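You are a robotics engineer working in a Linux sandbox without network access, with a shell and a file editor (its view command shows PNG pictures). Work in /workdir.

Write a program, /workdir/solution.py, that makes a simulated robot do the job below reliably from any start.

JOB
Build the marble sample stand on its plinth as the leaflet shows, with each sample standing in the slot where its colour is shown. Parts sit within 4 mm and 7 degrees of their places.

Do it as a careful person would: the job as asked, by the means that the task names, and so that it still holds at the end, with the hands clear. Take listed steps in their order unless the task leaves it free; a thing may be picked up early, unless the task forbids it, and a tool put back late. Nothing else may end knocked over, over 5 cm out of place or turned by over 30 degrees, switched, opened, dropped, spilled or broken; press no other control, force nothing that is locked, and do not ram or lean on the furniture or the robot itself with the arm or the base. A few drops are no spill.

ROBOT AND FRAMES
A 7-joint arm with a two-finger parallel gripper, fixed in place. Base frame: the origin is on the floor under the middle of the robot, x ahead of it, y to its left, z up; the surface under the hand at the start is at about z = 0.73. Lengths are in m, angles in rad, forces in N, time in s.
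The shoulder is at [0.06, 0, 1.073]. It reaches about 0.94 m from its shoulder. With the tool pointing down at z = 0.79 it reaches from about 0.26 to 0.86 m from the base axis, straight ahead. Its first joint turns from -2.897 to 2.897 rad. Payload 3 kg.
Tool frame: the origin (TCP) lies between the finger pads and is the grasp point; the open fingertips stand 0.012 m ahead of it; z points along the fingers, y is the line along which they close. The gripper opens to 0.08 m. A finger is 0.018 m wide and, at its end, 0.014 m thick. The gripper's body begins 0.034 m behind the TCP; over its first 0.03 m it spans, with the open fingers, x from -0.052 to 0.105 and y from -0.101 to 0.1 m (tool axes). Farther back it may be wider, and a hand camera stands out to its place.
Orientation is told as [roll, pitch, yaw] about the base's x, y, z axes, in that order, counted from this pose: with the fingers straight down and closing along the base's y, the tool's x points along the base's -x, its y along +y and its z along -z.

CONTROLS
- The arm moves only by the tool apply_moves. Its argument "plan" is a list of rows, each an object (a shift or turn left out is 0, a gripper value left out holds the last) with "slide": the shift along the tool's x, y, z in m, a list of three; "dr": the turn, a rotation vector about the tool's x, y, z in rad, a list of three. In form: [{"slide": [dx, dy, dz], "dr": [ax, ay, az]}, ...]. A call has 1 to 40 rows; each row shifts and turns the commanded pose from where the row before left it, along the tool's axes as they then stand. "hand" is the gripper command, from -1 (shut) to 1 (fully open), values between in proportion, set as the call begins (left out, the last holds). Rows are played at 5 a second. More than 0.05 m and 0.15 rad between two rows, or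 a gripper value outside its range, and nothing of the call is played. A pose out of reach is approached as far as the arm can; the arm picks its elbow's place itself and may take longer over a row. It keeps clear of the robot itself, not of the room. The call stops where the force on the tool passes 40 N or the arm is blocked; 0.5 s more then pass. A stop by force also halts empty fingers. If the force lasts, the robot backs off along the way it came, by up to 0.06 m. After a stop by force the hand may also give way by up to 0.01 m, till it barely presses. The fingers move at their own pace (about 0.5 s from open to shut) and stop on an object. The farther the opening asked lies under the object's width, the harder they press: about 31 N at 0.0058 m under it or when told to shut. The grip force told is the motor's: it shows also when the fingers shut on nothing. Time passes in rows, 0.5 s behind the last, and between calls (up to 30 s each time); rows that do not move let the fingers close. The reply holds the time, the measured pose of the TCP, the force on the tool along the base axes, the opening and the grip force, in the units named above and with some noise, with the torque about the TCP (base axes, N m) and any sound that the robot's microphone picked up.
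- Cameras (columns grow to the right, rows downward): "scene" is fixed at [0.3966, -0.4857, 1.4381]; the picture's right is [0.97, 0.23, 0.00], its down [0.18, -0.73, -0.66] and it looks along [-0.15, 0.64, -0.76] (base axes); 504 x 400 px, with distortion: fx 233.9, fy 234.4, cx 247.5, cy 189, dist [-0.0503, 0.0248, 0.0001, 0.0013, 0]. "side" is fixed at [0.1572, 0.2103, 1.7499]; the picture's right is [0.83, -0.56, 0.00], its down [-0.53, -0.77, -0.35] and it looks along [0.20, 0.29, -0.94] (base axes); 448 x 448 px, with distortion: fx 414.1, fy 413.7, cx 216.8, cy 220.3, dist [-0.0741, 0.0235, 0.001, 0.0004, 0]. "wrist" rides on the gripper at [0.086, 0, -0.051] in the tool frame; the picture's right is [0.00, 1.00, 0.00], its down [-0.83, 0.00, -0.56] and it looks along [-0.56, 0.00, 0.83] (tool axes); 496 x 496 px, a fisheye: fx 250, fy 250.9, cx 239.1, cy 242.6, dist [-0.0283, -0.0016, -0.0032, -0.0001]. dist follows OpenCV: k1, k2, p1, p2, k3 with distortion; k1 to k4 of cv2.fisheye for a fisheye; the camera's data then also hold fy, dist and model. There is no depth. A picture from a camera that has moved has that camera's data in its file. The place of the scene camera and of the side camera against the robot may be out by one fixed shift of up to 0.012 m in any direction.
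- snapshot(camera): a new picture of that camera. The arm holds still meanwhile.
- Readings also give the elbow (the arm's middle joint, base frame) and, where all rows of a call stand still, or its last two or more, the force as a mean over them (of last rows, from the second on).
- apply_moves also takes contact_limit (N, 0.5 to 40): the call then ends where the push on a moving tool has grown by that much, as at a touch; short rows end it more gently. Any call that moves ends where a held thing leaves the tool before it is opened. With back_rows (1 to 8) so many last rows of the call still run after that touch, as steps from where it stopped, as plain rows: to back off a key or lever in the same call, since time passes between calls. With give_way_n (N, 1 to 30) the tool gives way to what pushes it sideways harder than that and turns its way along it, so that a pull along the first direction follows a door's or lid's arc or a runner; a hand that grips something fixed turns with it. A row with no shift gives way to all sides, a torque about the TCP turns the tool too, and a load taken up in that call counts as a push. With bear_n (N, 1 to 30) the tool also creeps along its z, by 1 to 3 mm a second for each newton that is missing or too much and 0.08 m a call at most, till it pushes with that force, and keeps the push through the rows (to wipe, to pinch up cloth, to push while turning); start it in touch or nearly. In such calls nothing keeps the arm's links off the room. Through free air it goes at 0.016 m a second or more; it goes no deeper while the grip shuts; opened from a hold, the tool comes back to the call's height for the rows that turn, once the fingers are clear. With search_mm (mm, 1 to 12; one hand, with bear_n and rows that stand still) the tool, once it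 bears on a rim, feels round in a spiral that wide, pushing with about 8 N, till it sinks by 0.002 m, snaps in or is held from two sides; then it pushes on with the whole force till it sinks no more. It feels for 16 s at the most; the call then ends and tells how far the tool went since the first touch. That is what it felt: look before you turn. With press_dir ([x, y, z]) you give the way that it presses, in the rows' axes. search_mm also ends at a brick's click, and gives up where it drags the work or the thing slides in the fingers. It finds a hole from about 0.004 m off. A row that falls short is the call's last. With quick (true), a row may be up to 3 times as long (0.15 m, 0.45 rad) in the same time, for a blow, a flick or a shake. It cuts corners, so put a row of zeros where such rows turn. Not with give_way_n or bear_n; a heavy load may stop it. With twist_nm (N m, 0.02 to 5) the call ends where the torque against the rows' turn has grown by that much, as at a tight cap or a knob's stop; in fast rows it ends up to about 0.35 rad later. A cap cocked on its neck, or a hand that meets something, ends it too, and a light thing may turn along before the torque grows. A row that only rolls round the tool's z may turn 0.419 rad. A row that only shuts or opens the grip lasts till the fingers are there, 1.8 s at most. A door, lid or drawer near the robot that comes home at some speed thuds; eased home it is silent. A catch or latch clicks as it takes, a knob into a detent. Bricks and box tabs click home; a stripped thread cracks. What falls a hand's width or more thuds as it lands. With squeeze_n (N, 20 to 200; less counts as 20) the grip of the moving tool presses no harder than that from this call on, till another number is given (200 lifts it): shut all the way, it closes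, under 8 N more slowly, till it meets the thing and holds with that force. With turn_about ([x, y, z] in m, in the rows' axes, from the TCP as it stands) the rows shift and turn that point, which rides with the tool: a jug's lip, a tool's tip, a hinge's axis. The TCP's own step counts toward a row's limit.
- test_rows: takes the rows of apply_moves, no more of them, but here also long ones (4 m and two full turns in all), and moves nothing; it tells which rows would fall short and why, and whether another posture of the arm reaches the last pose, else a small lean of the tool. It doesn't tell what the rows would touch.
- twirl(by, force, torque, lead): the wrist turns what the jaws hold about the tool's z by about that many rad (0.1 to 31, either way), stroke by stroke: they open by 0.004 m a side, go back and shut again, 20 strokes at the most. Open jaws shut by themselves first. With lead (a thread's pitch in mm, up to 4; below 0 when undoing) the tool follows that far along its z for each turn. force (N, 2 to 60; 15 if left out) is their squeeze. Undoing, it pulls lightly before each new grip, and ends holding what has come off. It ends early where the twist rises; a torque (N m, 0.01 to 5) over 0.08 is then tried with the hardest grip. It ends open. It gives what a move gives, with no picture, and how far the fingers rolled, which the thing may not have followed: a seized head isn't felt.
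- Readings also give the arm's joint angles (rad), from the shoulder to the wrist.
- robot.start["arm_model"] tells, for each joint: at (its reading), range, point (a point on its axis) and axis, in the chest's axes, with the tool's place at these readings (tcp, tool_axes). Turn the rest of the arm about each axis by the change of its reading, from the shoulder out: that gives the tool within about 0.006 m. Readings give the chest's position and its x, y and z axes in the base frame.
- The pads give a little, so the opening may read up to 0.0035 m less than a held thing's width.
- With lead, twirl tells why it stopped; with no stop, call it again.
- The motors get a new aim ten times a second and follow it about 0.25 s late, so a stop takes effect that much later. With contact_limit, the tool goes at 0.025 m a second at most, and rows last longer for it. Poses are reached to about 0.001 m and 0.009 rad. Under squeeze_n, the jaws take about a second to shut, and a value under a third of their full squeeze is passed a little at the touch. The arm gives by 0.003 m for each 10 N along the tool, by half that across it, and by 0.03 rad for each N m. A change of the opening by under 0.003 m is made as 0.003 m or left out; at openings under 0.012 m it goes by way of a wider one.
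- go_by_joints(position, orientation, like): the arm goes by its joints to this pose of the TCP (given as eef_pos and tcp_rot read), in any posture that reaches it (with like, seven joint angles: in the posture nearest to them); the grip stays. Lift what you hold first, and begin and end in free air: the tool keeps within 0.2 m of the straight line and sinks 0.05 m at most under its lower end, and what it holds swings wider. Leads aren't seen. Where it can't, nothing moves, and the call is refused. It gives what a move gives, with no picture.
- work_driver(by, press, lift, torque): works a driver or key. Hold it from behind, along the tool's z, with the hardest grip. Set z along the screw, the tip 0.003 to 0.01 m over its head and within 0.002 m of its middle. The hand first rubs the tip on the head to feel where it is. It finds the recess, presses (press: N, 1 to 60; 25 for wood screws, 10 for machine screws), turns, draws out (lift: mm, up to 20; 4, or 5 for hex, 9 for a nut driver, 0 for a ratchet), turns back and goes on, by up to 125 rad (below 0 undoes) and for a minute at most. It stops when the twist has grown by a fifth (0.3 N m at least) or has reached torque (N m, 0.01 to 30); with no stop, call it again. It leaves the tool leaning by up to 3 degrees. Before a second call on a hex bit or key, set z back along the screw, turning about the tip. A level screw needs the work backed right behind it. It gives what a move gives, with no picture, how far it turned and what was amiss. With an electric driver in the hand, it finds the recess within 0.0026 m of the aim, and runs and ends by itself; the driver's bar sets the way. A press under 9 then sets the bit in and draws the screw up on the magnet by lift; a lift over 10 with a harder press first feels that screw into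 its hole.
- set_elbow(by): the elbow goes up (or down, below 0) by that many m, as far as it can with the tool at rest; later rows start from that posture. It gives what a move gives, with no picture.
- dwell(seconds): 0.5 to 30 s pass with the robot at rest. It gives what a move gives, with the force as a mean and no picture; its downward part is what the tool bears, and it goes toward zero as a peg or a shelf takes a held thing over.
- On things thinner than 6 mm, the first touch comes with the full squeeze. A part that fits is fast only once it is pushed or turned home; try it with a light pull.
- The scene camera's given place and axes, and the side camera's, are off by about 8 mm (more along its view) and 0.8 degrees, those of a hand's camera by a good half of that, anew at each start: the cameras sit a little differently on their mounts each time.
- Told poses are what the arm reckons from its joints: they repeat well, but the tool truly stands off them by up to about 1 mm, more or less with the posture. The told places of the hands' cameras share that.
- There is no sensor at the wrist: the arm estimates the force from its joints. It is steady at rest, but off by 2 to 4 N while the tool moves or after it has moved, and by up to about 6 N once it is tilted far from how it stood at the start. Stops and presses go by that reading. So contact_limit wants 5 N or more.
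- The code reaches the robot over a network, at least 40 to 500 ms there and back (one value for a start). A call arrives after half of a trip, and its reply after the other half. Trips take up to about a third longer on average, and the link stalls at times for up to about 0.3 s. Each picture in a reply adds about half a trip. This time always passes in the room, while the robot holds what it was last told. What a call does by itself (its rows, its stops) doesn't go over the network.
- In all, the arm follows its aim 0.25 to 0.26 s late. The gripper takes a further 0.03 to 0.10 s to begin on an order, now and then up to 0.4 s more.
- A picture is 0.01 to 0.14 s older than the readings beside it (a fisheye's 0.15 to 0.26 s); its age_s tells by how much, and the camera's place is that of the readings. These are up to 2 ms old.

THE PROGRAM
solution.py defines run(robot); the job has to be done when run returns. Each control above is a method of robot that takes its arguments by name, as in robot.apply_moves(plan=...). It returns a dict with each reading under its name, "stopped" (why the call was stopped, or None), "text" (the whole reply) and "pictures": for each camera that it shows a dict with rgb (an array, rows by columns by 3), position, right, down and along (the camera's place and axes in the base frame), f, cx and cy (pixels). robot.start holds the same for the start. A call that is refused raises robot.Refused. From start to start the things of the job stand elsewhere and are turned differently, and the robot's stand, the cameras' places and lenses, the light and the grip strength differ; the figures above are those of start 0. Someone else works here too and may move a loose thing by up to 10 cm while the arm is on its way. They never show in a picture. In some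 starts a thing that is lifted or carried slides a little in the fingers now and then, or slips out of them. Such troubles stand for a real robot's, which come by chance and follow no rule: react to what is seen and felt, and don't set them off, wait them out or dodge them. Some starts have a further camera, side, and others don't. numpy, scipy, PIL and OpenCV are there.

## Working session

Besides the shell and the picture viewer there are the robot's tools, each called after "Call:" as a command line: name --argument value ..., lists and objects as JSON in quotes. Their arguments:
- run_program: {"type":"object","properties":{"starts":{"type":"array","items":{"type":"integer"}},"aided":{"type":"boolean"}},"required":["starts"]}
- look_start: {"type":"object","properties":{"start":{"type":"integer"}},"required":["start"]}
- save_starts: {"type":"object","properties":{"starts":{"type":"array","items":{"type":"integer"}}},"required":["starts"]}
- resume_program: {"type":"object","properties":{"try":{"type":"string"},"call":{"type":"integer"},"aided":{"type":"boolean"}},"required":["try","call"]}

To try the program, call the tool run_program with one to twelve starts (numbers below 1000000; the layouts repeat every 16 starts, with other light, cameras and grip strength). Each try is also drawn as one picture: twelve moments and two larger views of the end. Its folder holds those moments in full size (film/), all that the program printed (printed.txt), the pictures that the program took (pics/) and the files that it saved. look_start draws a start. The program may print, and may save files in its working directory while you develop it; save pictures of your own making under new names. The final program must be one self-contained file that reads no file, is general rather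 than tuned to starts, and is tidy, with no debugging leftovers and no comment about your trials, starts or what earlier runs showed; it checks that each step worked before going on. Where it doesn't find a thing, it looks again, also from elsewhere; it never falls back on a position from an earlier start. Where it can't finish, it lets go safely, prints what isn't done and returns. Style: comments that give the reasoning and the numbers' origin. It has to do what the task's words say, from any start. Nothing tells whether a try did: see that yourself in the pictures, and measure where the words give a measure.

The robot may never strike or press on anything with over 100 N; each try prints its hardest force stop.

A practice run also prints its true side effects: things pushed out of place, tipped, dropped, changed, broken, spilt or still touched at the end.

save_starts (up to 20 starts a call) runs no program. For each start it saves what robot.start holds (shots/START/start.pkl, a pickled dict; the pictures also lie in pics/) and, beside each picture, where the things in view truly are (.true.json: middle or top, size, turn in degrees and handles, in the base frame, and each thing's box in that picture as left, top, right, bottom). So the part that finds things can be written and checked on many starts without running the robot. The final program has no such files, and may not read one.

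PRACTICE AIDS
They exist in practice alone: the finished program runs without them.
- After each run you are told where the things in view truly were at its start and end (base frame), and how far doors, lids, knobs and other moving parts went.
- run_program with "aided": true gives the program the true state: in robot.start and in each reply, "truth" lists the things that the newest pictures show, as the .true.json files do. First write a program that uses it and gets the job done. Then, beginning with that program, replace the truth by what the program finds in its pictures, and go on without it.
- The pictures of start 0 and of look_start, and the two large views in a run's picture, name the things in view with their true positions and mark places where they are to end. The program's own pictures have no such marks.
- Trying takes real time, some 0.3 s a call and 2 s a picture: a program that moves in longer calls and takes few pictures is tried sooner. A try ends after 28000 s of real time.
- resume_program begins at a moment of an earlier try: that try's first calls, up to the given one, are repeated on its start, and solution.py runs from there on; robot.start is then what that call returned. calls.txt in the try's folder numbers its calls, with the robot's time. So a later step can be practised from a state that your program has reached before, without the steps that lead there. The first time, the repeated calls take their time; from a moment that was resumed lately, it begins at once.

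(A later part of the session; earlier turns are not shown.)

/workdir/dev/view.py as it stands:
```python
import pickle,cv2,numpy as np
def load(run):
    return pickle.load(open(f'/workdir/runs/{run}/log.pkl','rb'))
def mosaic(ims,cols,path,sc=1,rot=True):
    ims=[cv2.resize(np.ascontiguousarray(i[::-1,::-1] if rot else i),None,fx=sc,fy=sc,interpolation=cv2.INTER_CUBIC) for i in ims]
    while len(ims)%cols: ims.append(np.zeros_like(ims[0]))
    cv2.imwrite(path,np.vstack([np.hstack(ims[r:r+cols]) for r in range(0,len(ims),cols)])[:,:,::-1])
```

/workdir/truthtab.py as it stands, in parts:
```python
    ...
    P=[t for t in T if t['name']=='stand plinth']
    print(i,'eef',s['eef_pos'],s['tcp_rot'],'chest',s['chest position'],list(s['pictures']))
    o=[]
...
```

View /tmp/a.png

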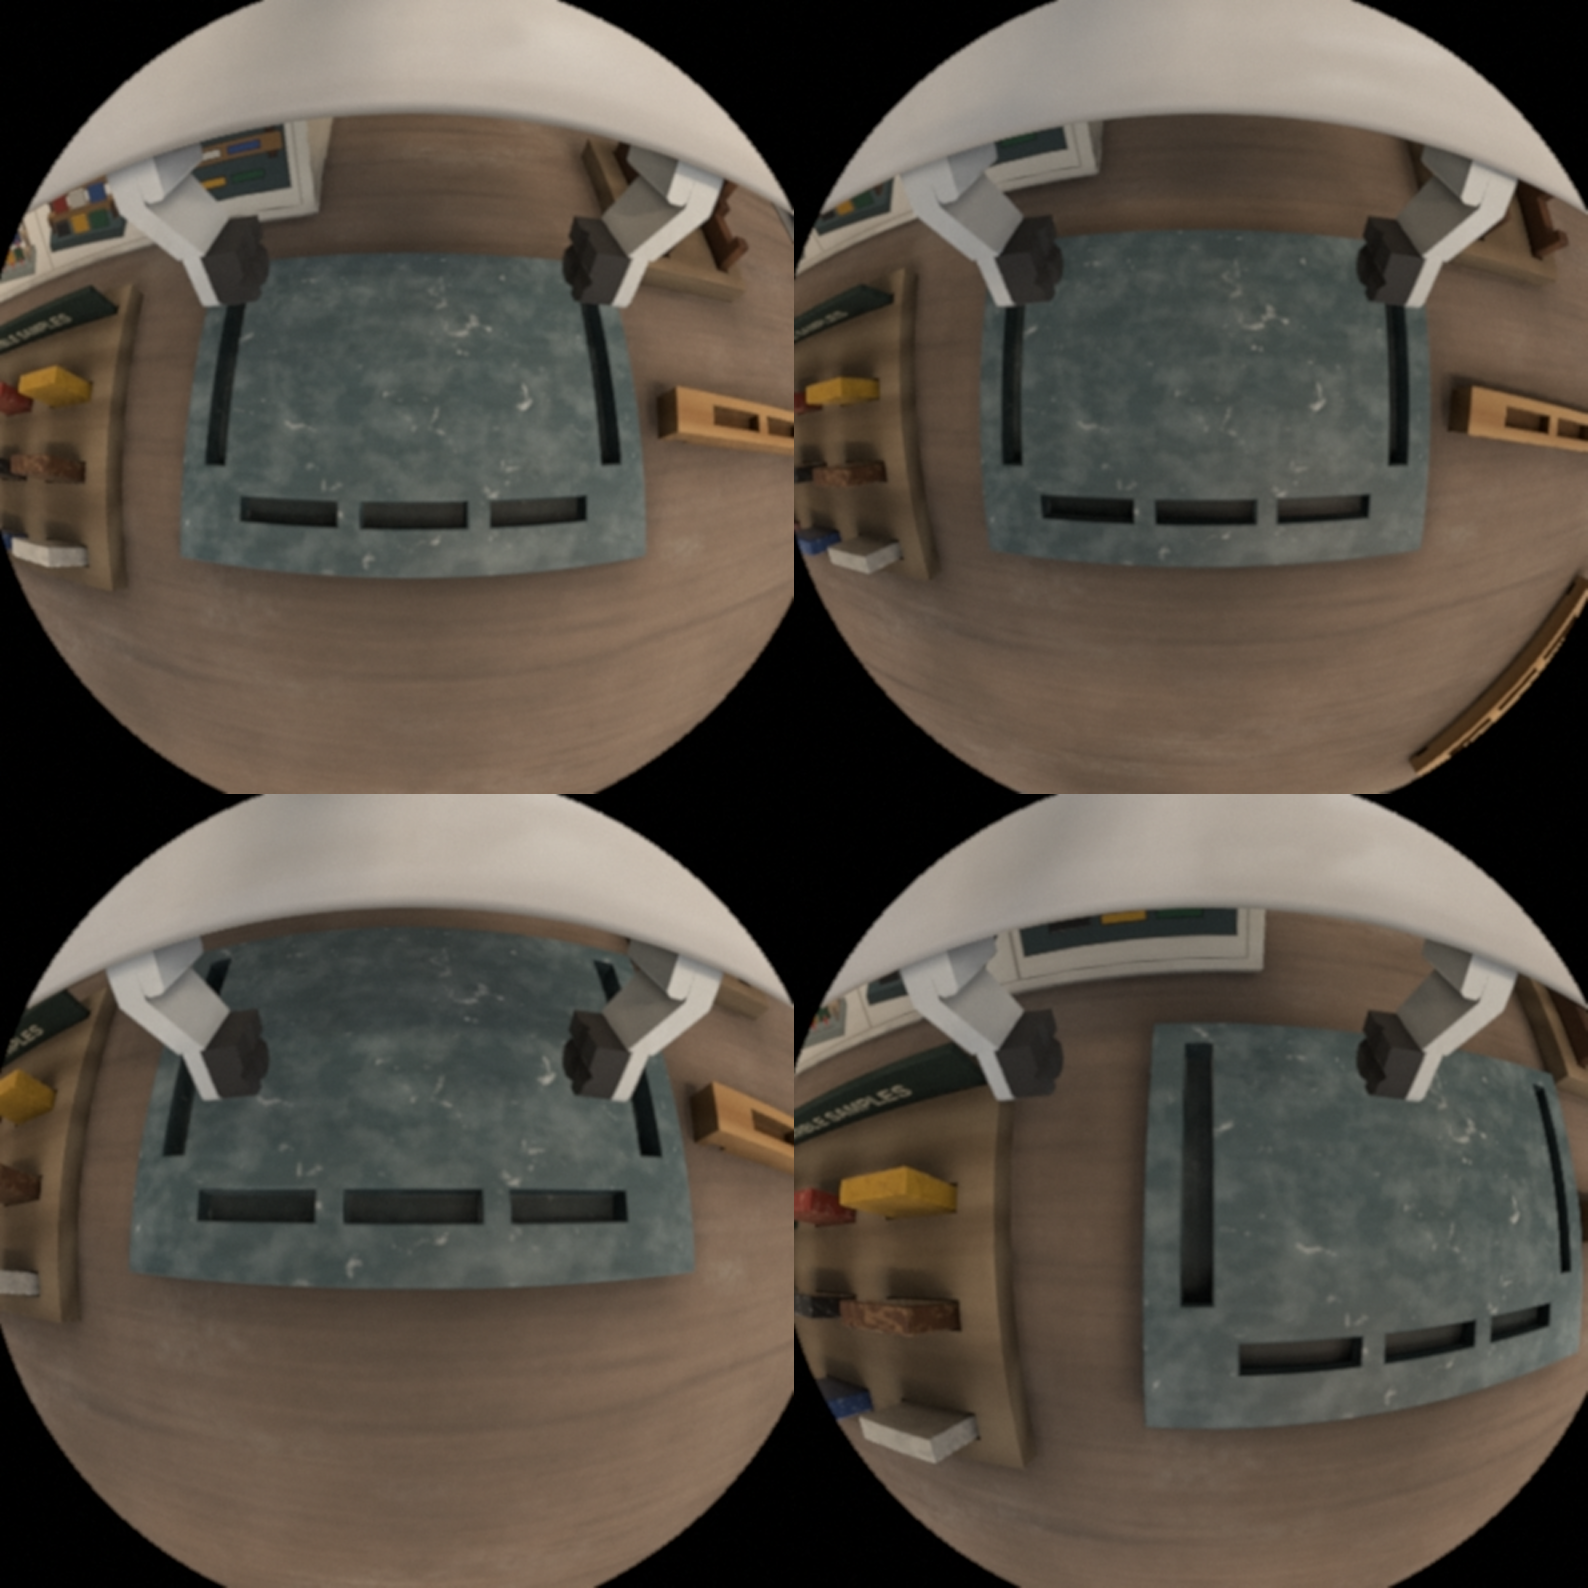

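View /tmp/b.png

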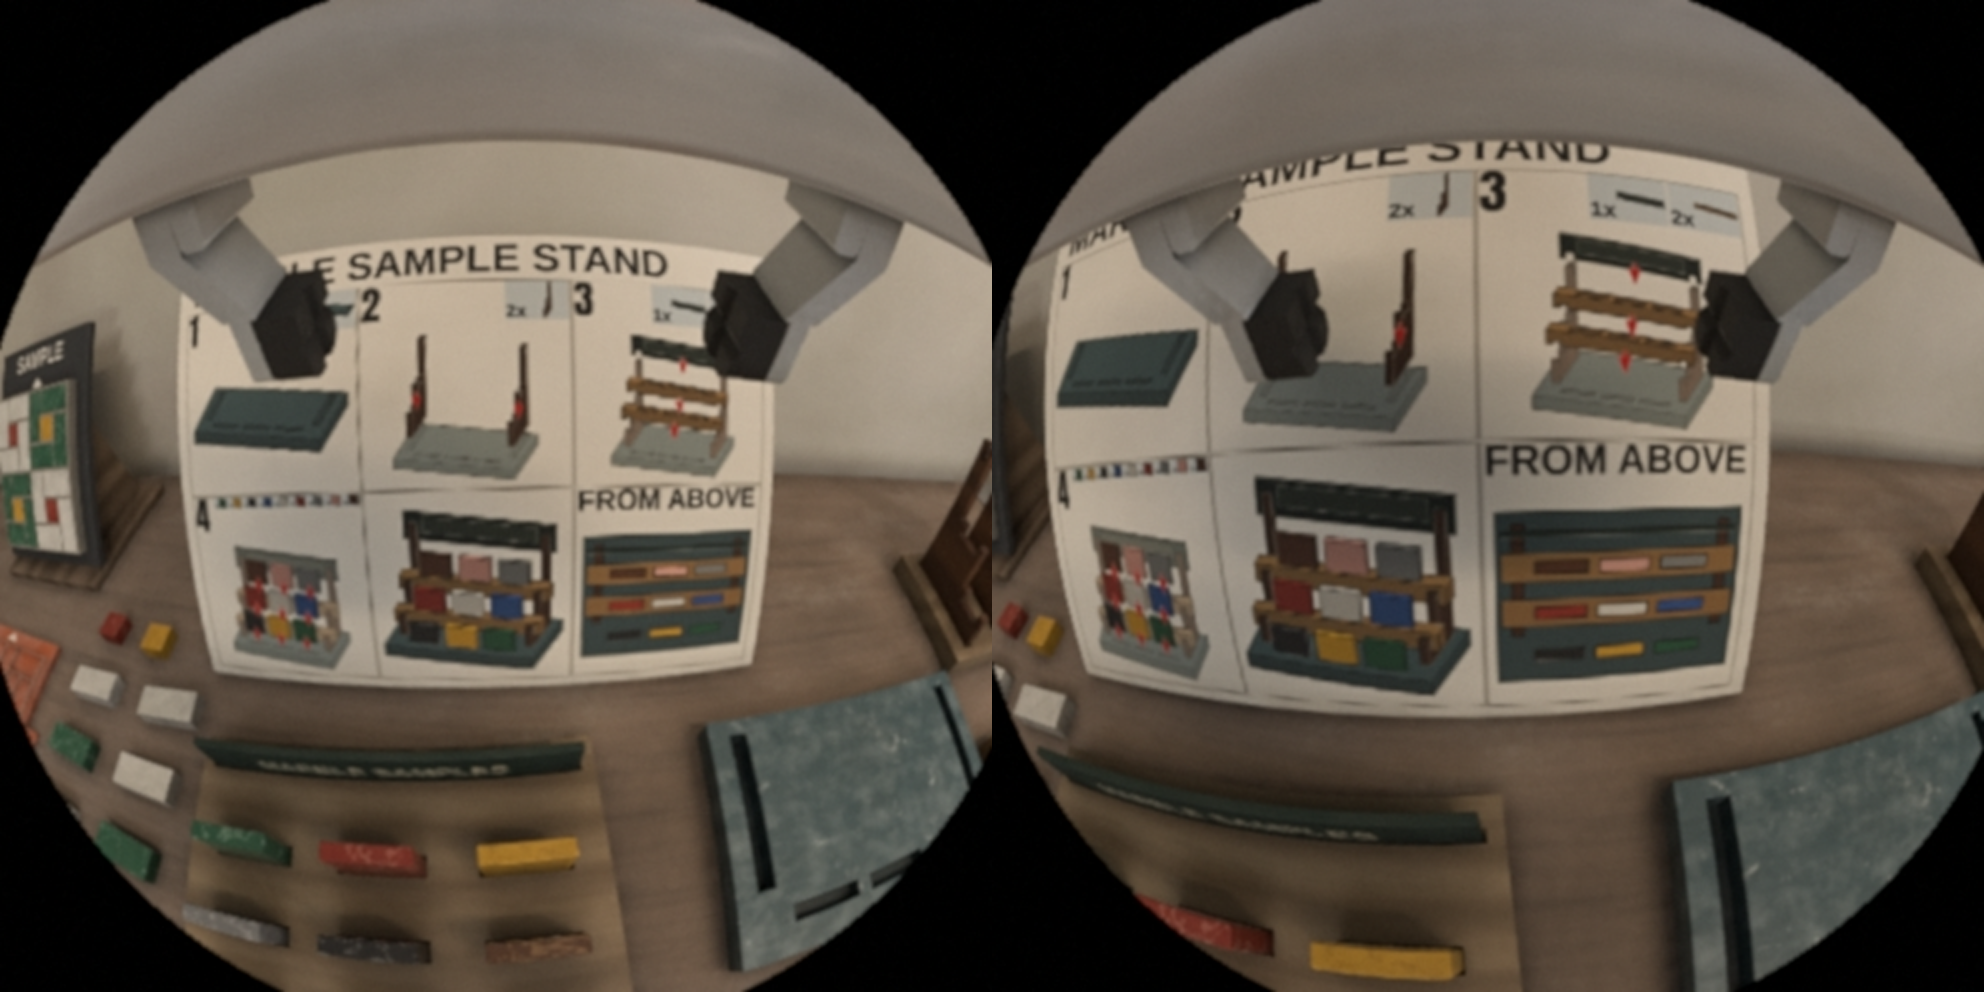

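View /tmp/c.png

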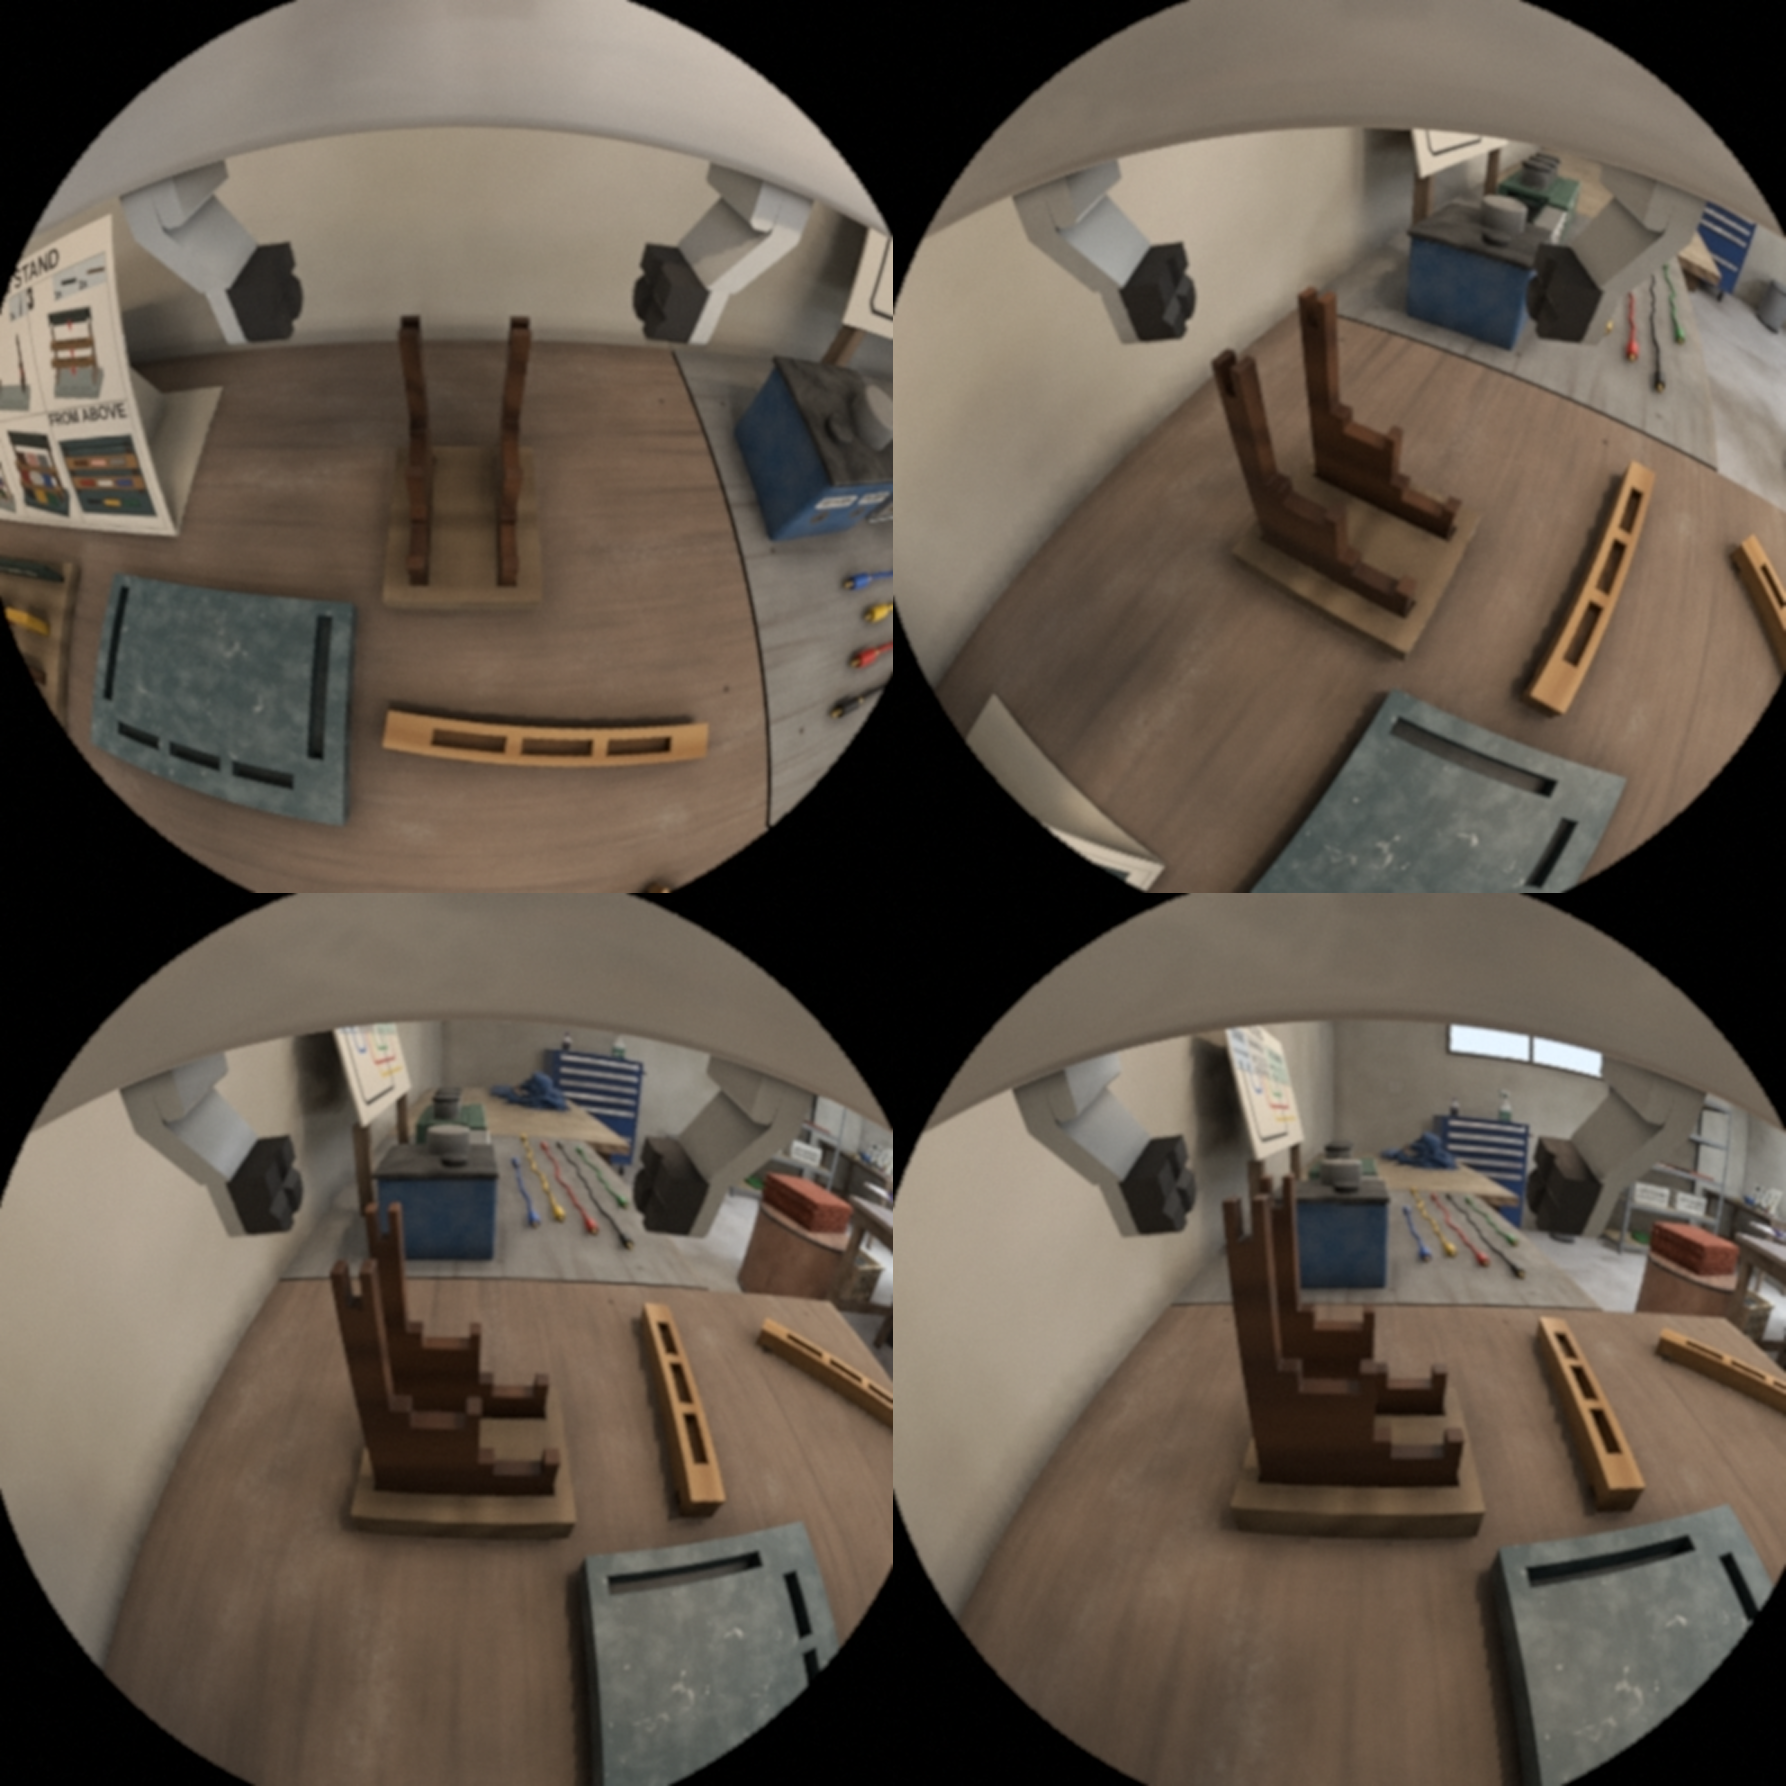

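View /tmp/d.png

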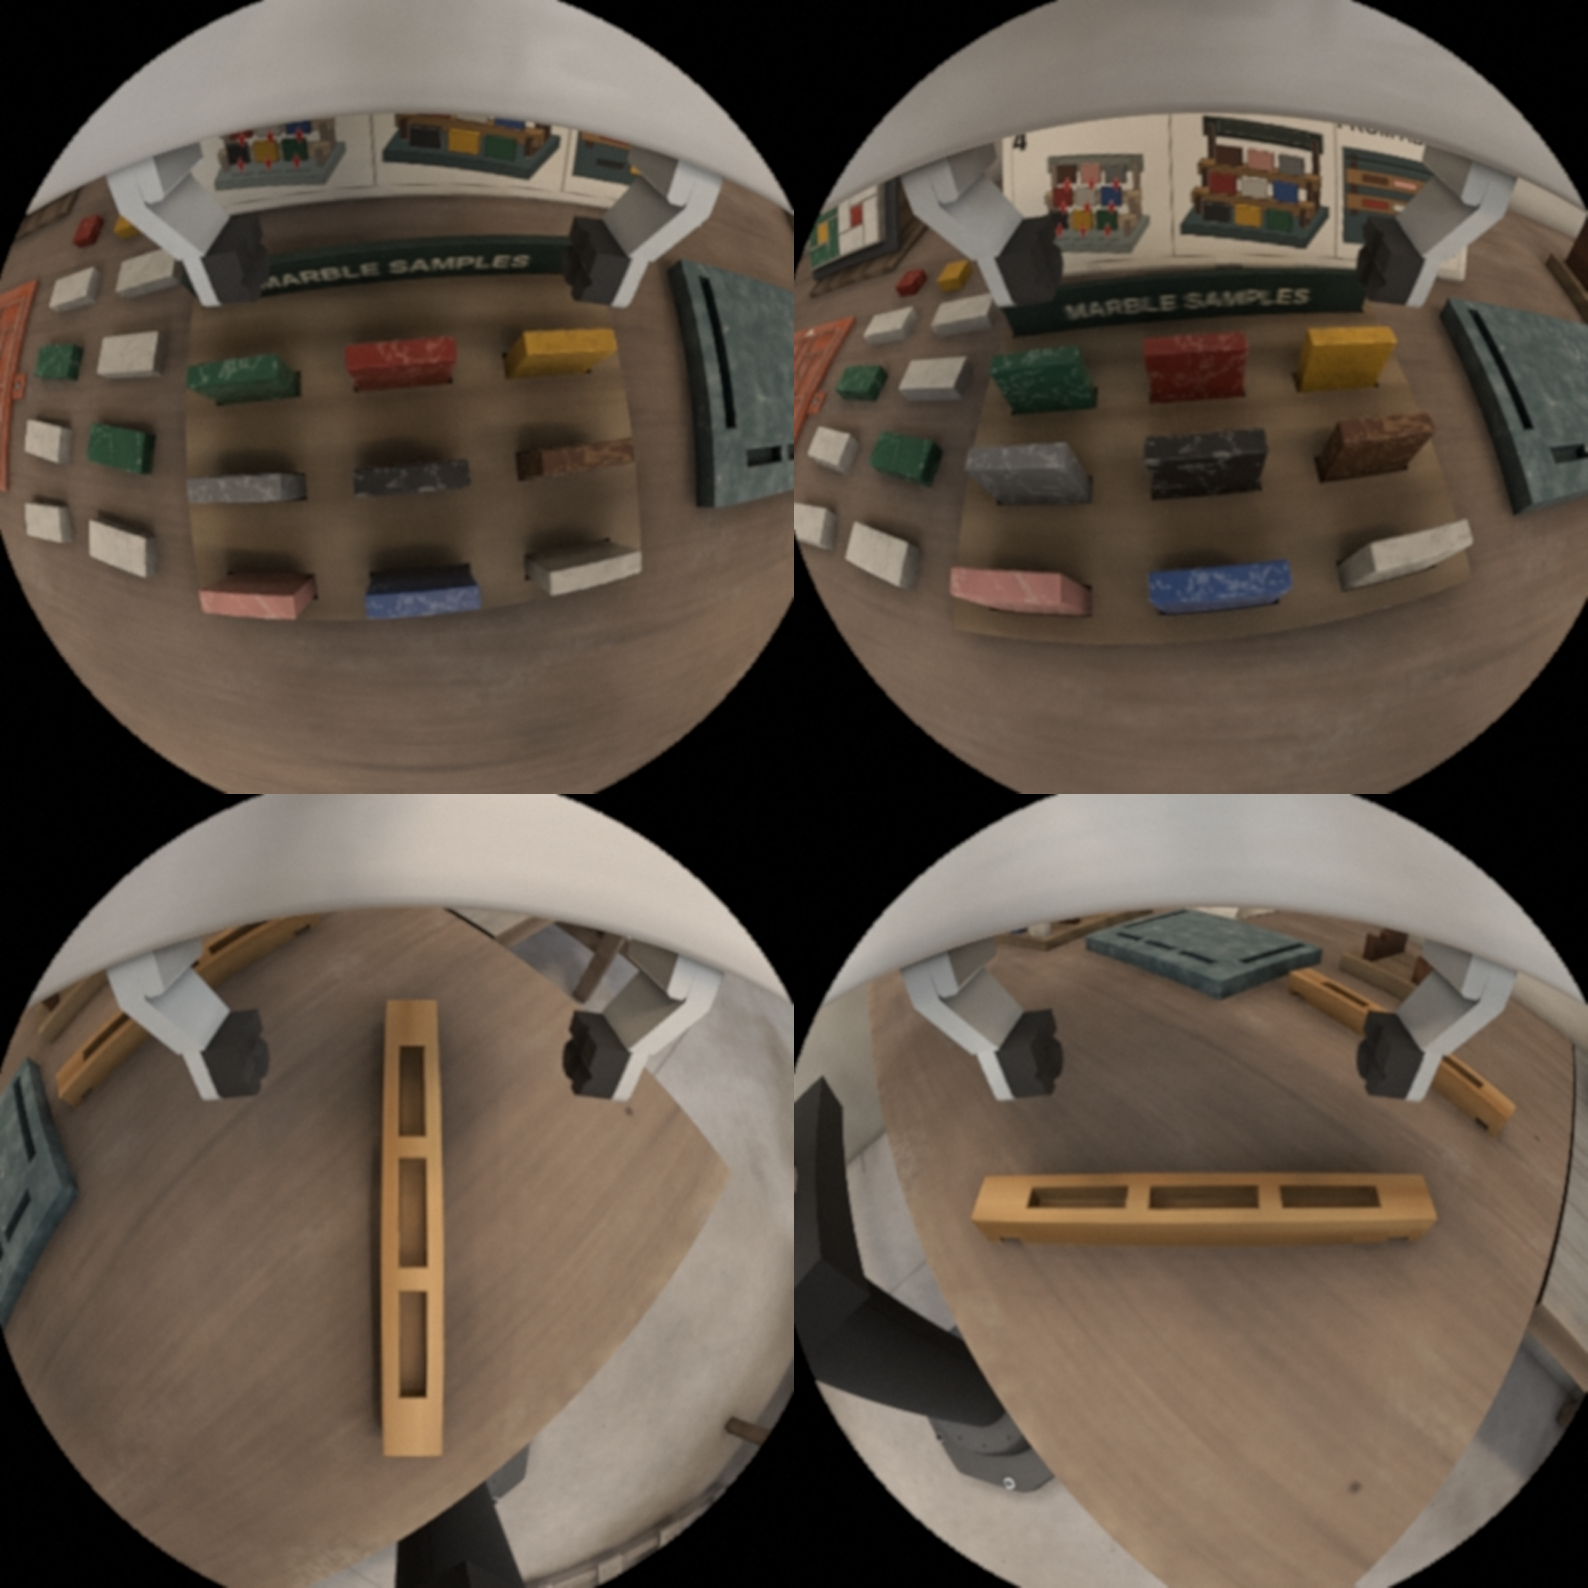

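```bash
cd /workdir/dev; cat > vis0.py <<'E'
import numpy as np, cv2
from scipy.spatial.transform import Rotation as Rot
from scipy.optimize import least_squares
from scipy import ndimage as ndi
class View:
    def __init__(s,pic):
        s.pic=pic; s.rgb=pic['rgb']; s.img=s.rgb.astype(np.float32)
        s.p=np.array(pic['position'],float)
        M=np.array([pic['right'],pic['down'],pic['along']],float).T
        U,_,Vt=np.linalg.svd(M); s.R=U@Vt
        s.f=np.array([pic['f'],pic.get('fy',pic['f'])]); s.c=np.array([pic['cx'],pic['cy']]); s.k=np.array(pic['dist'])
    def pose(s,he):
        return s.p+s.R@he[:3], s.R@Rot.from_rotvec(he[3:6]).as_matrix()
    def proj(s,P,he):
        p,R=s.pose(he); Q=(P-p)@R
        r=np.hypot(Q[...,0],Q[...,1])+1e-12; t=np.arctan2(r,Q[...,2]); t2=t*t;k=s.k
        td=t*(1+t2*(k[0]+t2*(k[1]+t2*(k[2]+t2*k[3]))))
        f=s.f; c=s.c
        if len(he)>6: f=f*(1+he[6]); c=c+he[7:9]*100; td=td+he[9]*t**3
        return Q[...,:2]*(td/r)[...,None]*f+c
    def samp(s,uv):
        sh=uv.shape[:-1]; uv=uv.reshape(-1,2)
        return np.stack([ndi.map_coordinates(s.img[...,c],[uv[:,1],uv[:,0]],order=3,mode='nearest') for c in range(3)],-1).reshape(sh+(3,))
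def ortho(v,he,o,a,b,ra,rb,res=0.00025):
    A,B=np.meshgrid(np.arange(ra[0],ra[1],res),np.arange(rb[1],rb[0],-res))
    P=o+A[...,None]*a+B[...,None]*b
    uv=v.proj(P,he).astype(np.float32)
    return cv2.remap(v.rgb,uv[...,0],uv[...,1],cv2.INTER_CUBIC)
def grid(im,ra,rb,res=0.00025,step=0.01):
    im=im.copy()
    for x in np.arange(np.ceil(ra[0]/step)*step,ra[1],step):
        i=int(round((x-ra[0])/res))
        if i<im.shape[1]: im[::4,i]=(255,255,0); cv2.putText(im,'%d'%round(x*1000),(i+1,10),0,0.33,(255,255,255))
    for y in np.arange(np.ceil(rb[0]/step)*step,rb[1],step):
        i=int(round((rb[1]-y)/res))
        if i<im.shape[0]: im[i,::4]=(255,255,0); cv2.putText(im,'%d'%round(y*1000),(1,i-1),0,0.33,(255,255,255))
    return im
E
python3 -c "
from view import *
from vis0 import *
L=load('003_start9')
V=[View(r['pictures']['wrist']) for t,r in L]
print(L[3][1]['pictures']['wrist']['position'],L[3][1]['pictures']['wrist']['right'],L[3][1]['taken'])
he=np.zeros(6)
ra=(-.135,.135);rb=(-.1,.1)
im=grid(ortho(V[3],he,np.array([.648,0,.752]),np.array([0,-1,0]),np.array([1,0,0]),ra,rb),ra,rb)
cv2.imwrite('/tmp/a.png',im[:,:,::-1])
"
```

```text
[6.379e-01 7.000e-04 9.522e-01] [-0.0017  1.     -0.0031] 
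```

View /tmp/a.png

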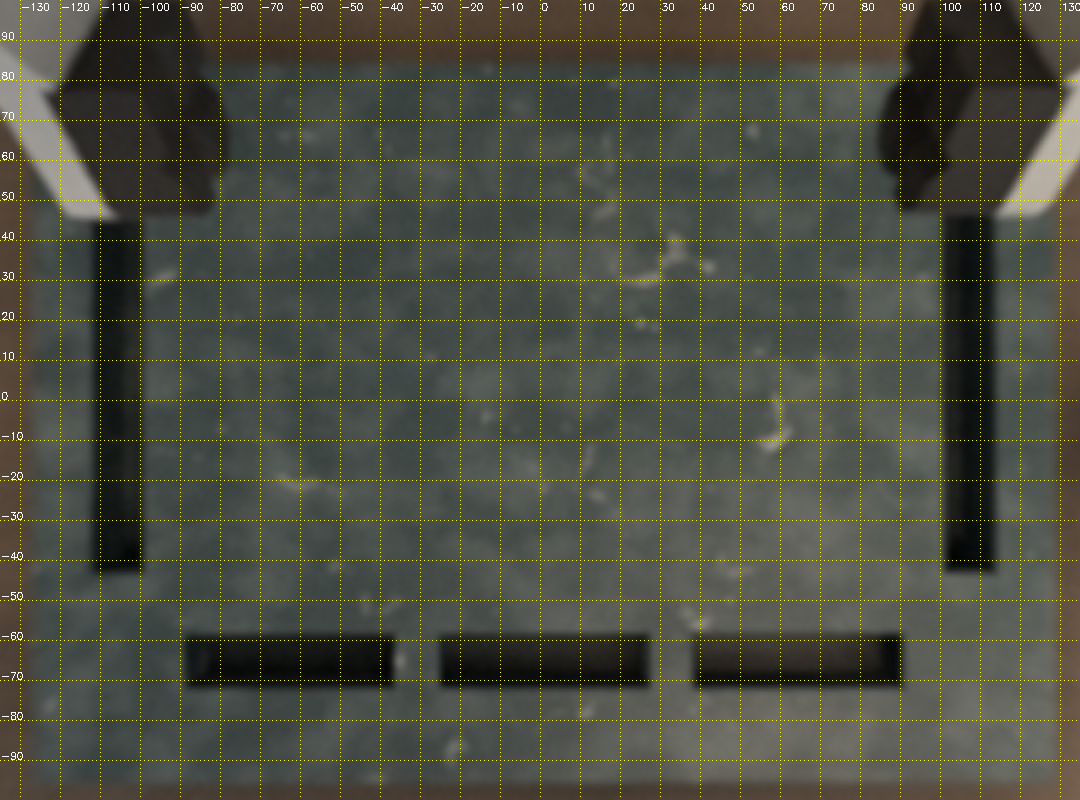

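```bash
cd /workdir/dev; cat > fitplinth.py <<'E'
from view import *
from vis0 import *
import sys
L=load('003_start9')
V=[View(r['pictures']['wrist']) for t,r in L]
ids=[1,2,3,4,5,6,7,8,9,10,13,14,15,16,18,19,20,21,22]
def Rz(a): return Rot.from_euler('z',a).as_matrix()
names='cu cw v0 v1 pitch sl sv sw W D'.split()
d0=np.array([.104,.013,-.037,.077,.062,.051,-.059,.013,.25,.176])
def model(d):
    cu,cw,v0,v1,pitch,sl,sv,sw,W,D=d
    rects=[(s*cu-cw/2,s*cu+cw/2,v0,v1) for s in(-1,1)]+[(k*pitch-sl/2,k*pitch+sl/2,sv-sw/2,sv+sw/2) for k in(-1,0,1)]
    P=[];T=[];N=[]
    for i,(a,b,c,e) in enumerate(rects):
        nu,nv=((3,20) if i<2 else (10,3))
        for t in np.linspace(0,1,nu):
            u=a+.003+(b-a-.006)*t
            P+= [(u,c,0),(u,e,0)];T+=[(1,0,0)]*2;N+=[(0,-1,0),(0,1,0)]
        for t in np.linspace(0,1,nv):
            v=c+.003+(e-c-.006)*t
            P+= [(a,v,0),(b,v,0)];T+=[(0,1,0)]*2;N+=[(-1,0,0),(1,0,0)]
    return np.array(P),np.array(T,float),np.array(N,float)
def world(x,P): return P@Rz(x[3]).T+x[:3]
def free(uv):
    u,v=uv[...,0],uv[...,1]
    return (np.hypot(u-239,v-243)<235)&(v<400)&(v>5)&~((v>292)&(np.abs(np.abs(u-239)-140)<60))
def run(ext,gamma):
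  he=np.zeros(10 if ext else 6);x=np.array([.648,0,.752,-np.pi/2]);d=d0.copy();bias=0
  for it,rng in enumerate((8,5,3,2,2)):
    obs=[]
    P,T,N=model(d)
    for i in ids:
        v=V[i];uv=v.proj(world(x,P),he);t=v.proj(world(x,P+T*1e-4),he)-uv;n=v.proj(world(x,P+N*1e-4),he)-uv
        t/=np.linalg.norm(t,axis=1)[:,None];nn=np.c_[-t[:,1],t[:,0]];nn*=np.sign((nn*n).sum(1))[:,None]
        s=np.arange(-rng-1,rng+1.01,.25)
        pr=(v.samp(uv[:,None]+s[None,:,None]*nn[:,None]).mean(-1).clip(0)/255)**gamma
        g=pr[:,4:]-pr[:,:-4]; sg=s[2:-2]; j=g.argmax(1); ok=free(uv)&(j>0)&(j<g.shape[1]-1)&((nn*n).sum(1)*1e4*.013>5)&(pr.max(1)>pr.min(1)*1.5**gamma)
        j=j.clip(1,g.shape[1]-2);r=np.arange(len(j));a,b,c=g[r,j-1],g[r,j],g[r,j+1]
        off=sg[j]+.25*.5*(a-c)/(a-2*b+c-1e-9)
        obs.append((v,np.where(ok)[0],(uv+off[:,None]*nn)[ok],nn[ok]))
    nh=len(he)
    def res(z,split=False):
        he,x,d,b=z[:nh],z[nh:nh+4],np.r_[z[nh+4:nh+12],.25,.176],z[-1]
        P=world(x,model(d)[0])
        r=[((v.proj(P[k],he)-q)*n).sum(1)+b for v,k,q,n in obs]
        return r if split else np.concatenate(r)
    z=least_squares(res,np.r_[he,x,d[:8],bias],loss='cauchy',f_scale=.3 if it>1 else 1,x_scale='jac').x
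    he,x,d,bias=z[:nh],z[nh:nh+4],np.r_[z[nh+4:nh+12],.25,.176],z[-1]
  print('he',(he[:3]*1000).round(2),np.degrees(he[3:6]).round(3),he[6:].round(4),'x',x[:3].round(4),np.degrees(x[3]).round(2),'bias',round(bias,3))
  print(dict(zip(names,(d*1000).round(2).tolist())))
  print([(len(r),round(float(np.median(np.abs(r))),2)) for r in res(z,True) if len(r)])
  return he
if __name__=='__main__':
  he=run(0,1);np.save('he9.npy',he);run(0,2.2);run(1,1)
E
time python3 fitplinth.py
```

```text
he [1.78 4.74 4.16] [-0.341  0.082  0.003] [] x [0.5366 0.0012 0.7523] -89.94 bias -0.432
{'cu': 104.04, 'cw': 13.31, 'v0': 74.7, 'v1': 188.17, 'pitch': 62.06, 'sl': 51.75, 'sv': 53.44, 'sw': 13.74, 'W': 250.0, 'D': 176.0}
[(156, 0.18), (140, 0.14), (136, 0.13), (162, 0.14), (161, 0.17), (164, 0.15), (165, 0.14), (169, 0.2), (96, 0.28), (170, 0.26), (52, 0.17), (54, 0.11), (49, 0.11), (24, 0.37), (142, 0.11), (47, 0.24), (59, 0.17), (48, 0.12), (170, 0.14)]
he [1.84 4.7  4.  ] [-0.367  0.068 -0.   ] [] x [0.5034 0.0012 0.7524] -89.95 bias 0.124
{'cu': 104.04, 'cw': 13.15, 'v0': 107.81, 'v1': 221.26, 'pitch': 62.04, 'sl': 51.66, 'sv': 86.6, 'sw': 13.59, 'W': 250.0, 'D': 176.0}
[(156, 0.17), (140, 0.12), (137, 0.15), (162, 0.12), (160, 0.17), (164, 0.15), (165, 0.15), (169, 0.18), (96, 0.27), (170, 0.24), (52, 0.17), (54, 0.08), (49, 0.14), (24, 0.36), (141, 0.12), (47, 0.19), (59, 0.14), (48, 0.1), (170, 0.1)]
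he [1.78 4.67 3.84] [-0.363  0.035 -0.003] [ 0.0023 -0.002  -0.0002 -0.0026] x [-2.632e-01  4.000e-04  7.523e-01] -89.94 bias -0.435
{'cu': 104.01, 'cw': 13.33, 'v0': 874.52, 'v1': 987.99, 'pitch': 62.03, 'sl': 51.73, 'sv': 853.26, 'sw': 13.73, 'W': 250.0, 'D': 176.0}
[(156, 0.18), (140, 0.15), (136, 0.15), (162, 0.13), (161, 0.16), (164, 0.14), (164, 0.14), (169, 0.17), (96, 0.26), (170, 0.25), (52, 0.16), (54, 0.11), (49, 0.11), (25, 0.36), (140, 0.1), (47, 0.24), (59, 0.15), (48, 0.11), (170, 0.13)]
real	0m10.021s
user	0m15.370s
sys	0m0.163s
```

```bash
cd /workdir/dev; python3 -c "
from view import *
from vis0 import *
L=load('003_start9')
V=[View(r['pictures']['wrist']) for t,r in L]
he=np.load('he9.npy')
def Rz(a): return Rot.from_euler('z',np.radians(a)).as_matrix()
R=Rz(-91)
o=np.array([.809,-.176+.0012,.736])-R[:,0]*.006
ra=(-.07,.07);rb=(0,.185)
def br(i): return (255*(i/255.)**.6).astype(np.uint8)
ims=[grid(br(ortho(V[i],he,o,R[:,1],np.array([0,0,1]),ra,rb,.0002)),ra,rb,.0002) for i in (20,21)]
cv2.imwrite('/tmp/a.png',np.hstack(ims)[:,:,::-1])
R=Rz(-44);o=np.array([.386,-.285,.754])
ra=(-.13,.13);rb=(-.025,.025)
a=grid(ortho(V[24],he,o,R[:,0],R[:,1],ra,rb,.0002),ra,rb,.0002)
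b=grid(ortho(V[25],he,o,R[:,0],R[:,1],ra,rb,.0002),ra,rb,.0002)
rb=(-.035,.01)
c=grid(br(ortho(V[25],he,o-R[:,1]*.014,R[:,0],np.array([0,0,1]),ra,rb,.0002)),ra,rb,.0002)
cv2.imwrite('/tmp/b.png',np.vstack([a,b,c])[:,:,::-1])
"
```

```text
(no output)
```

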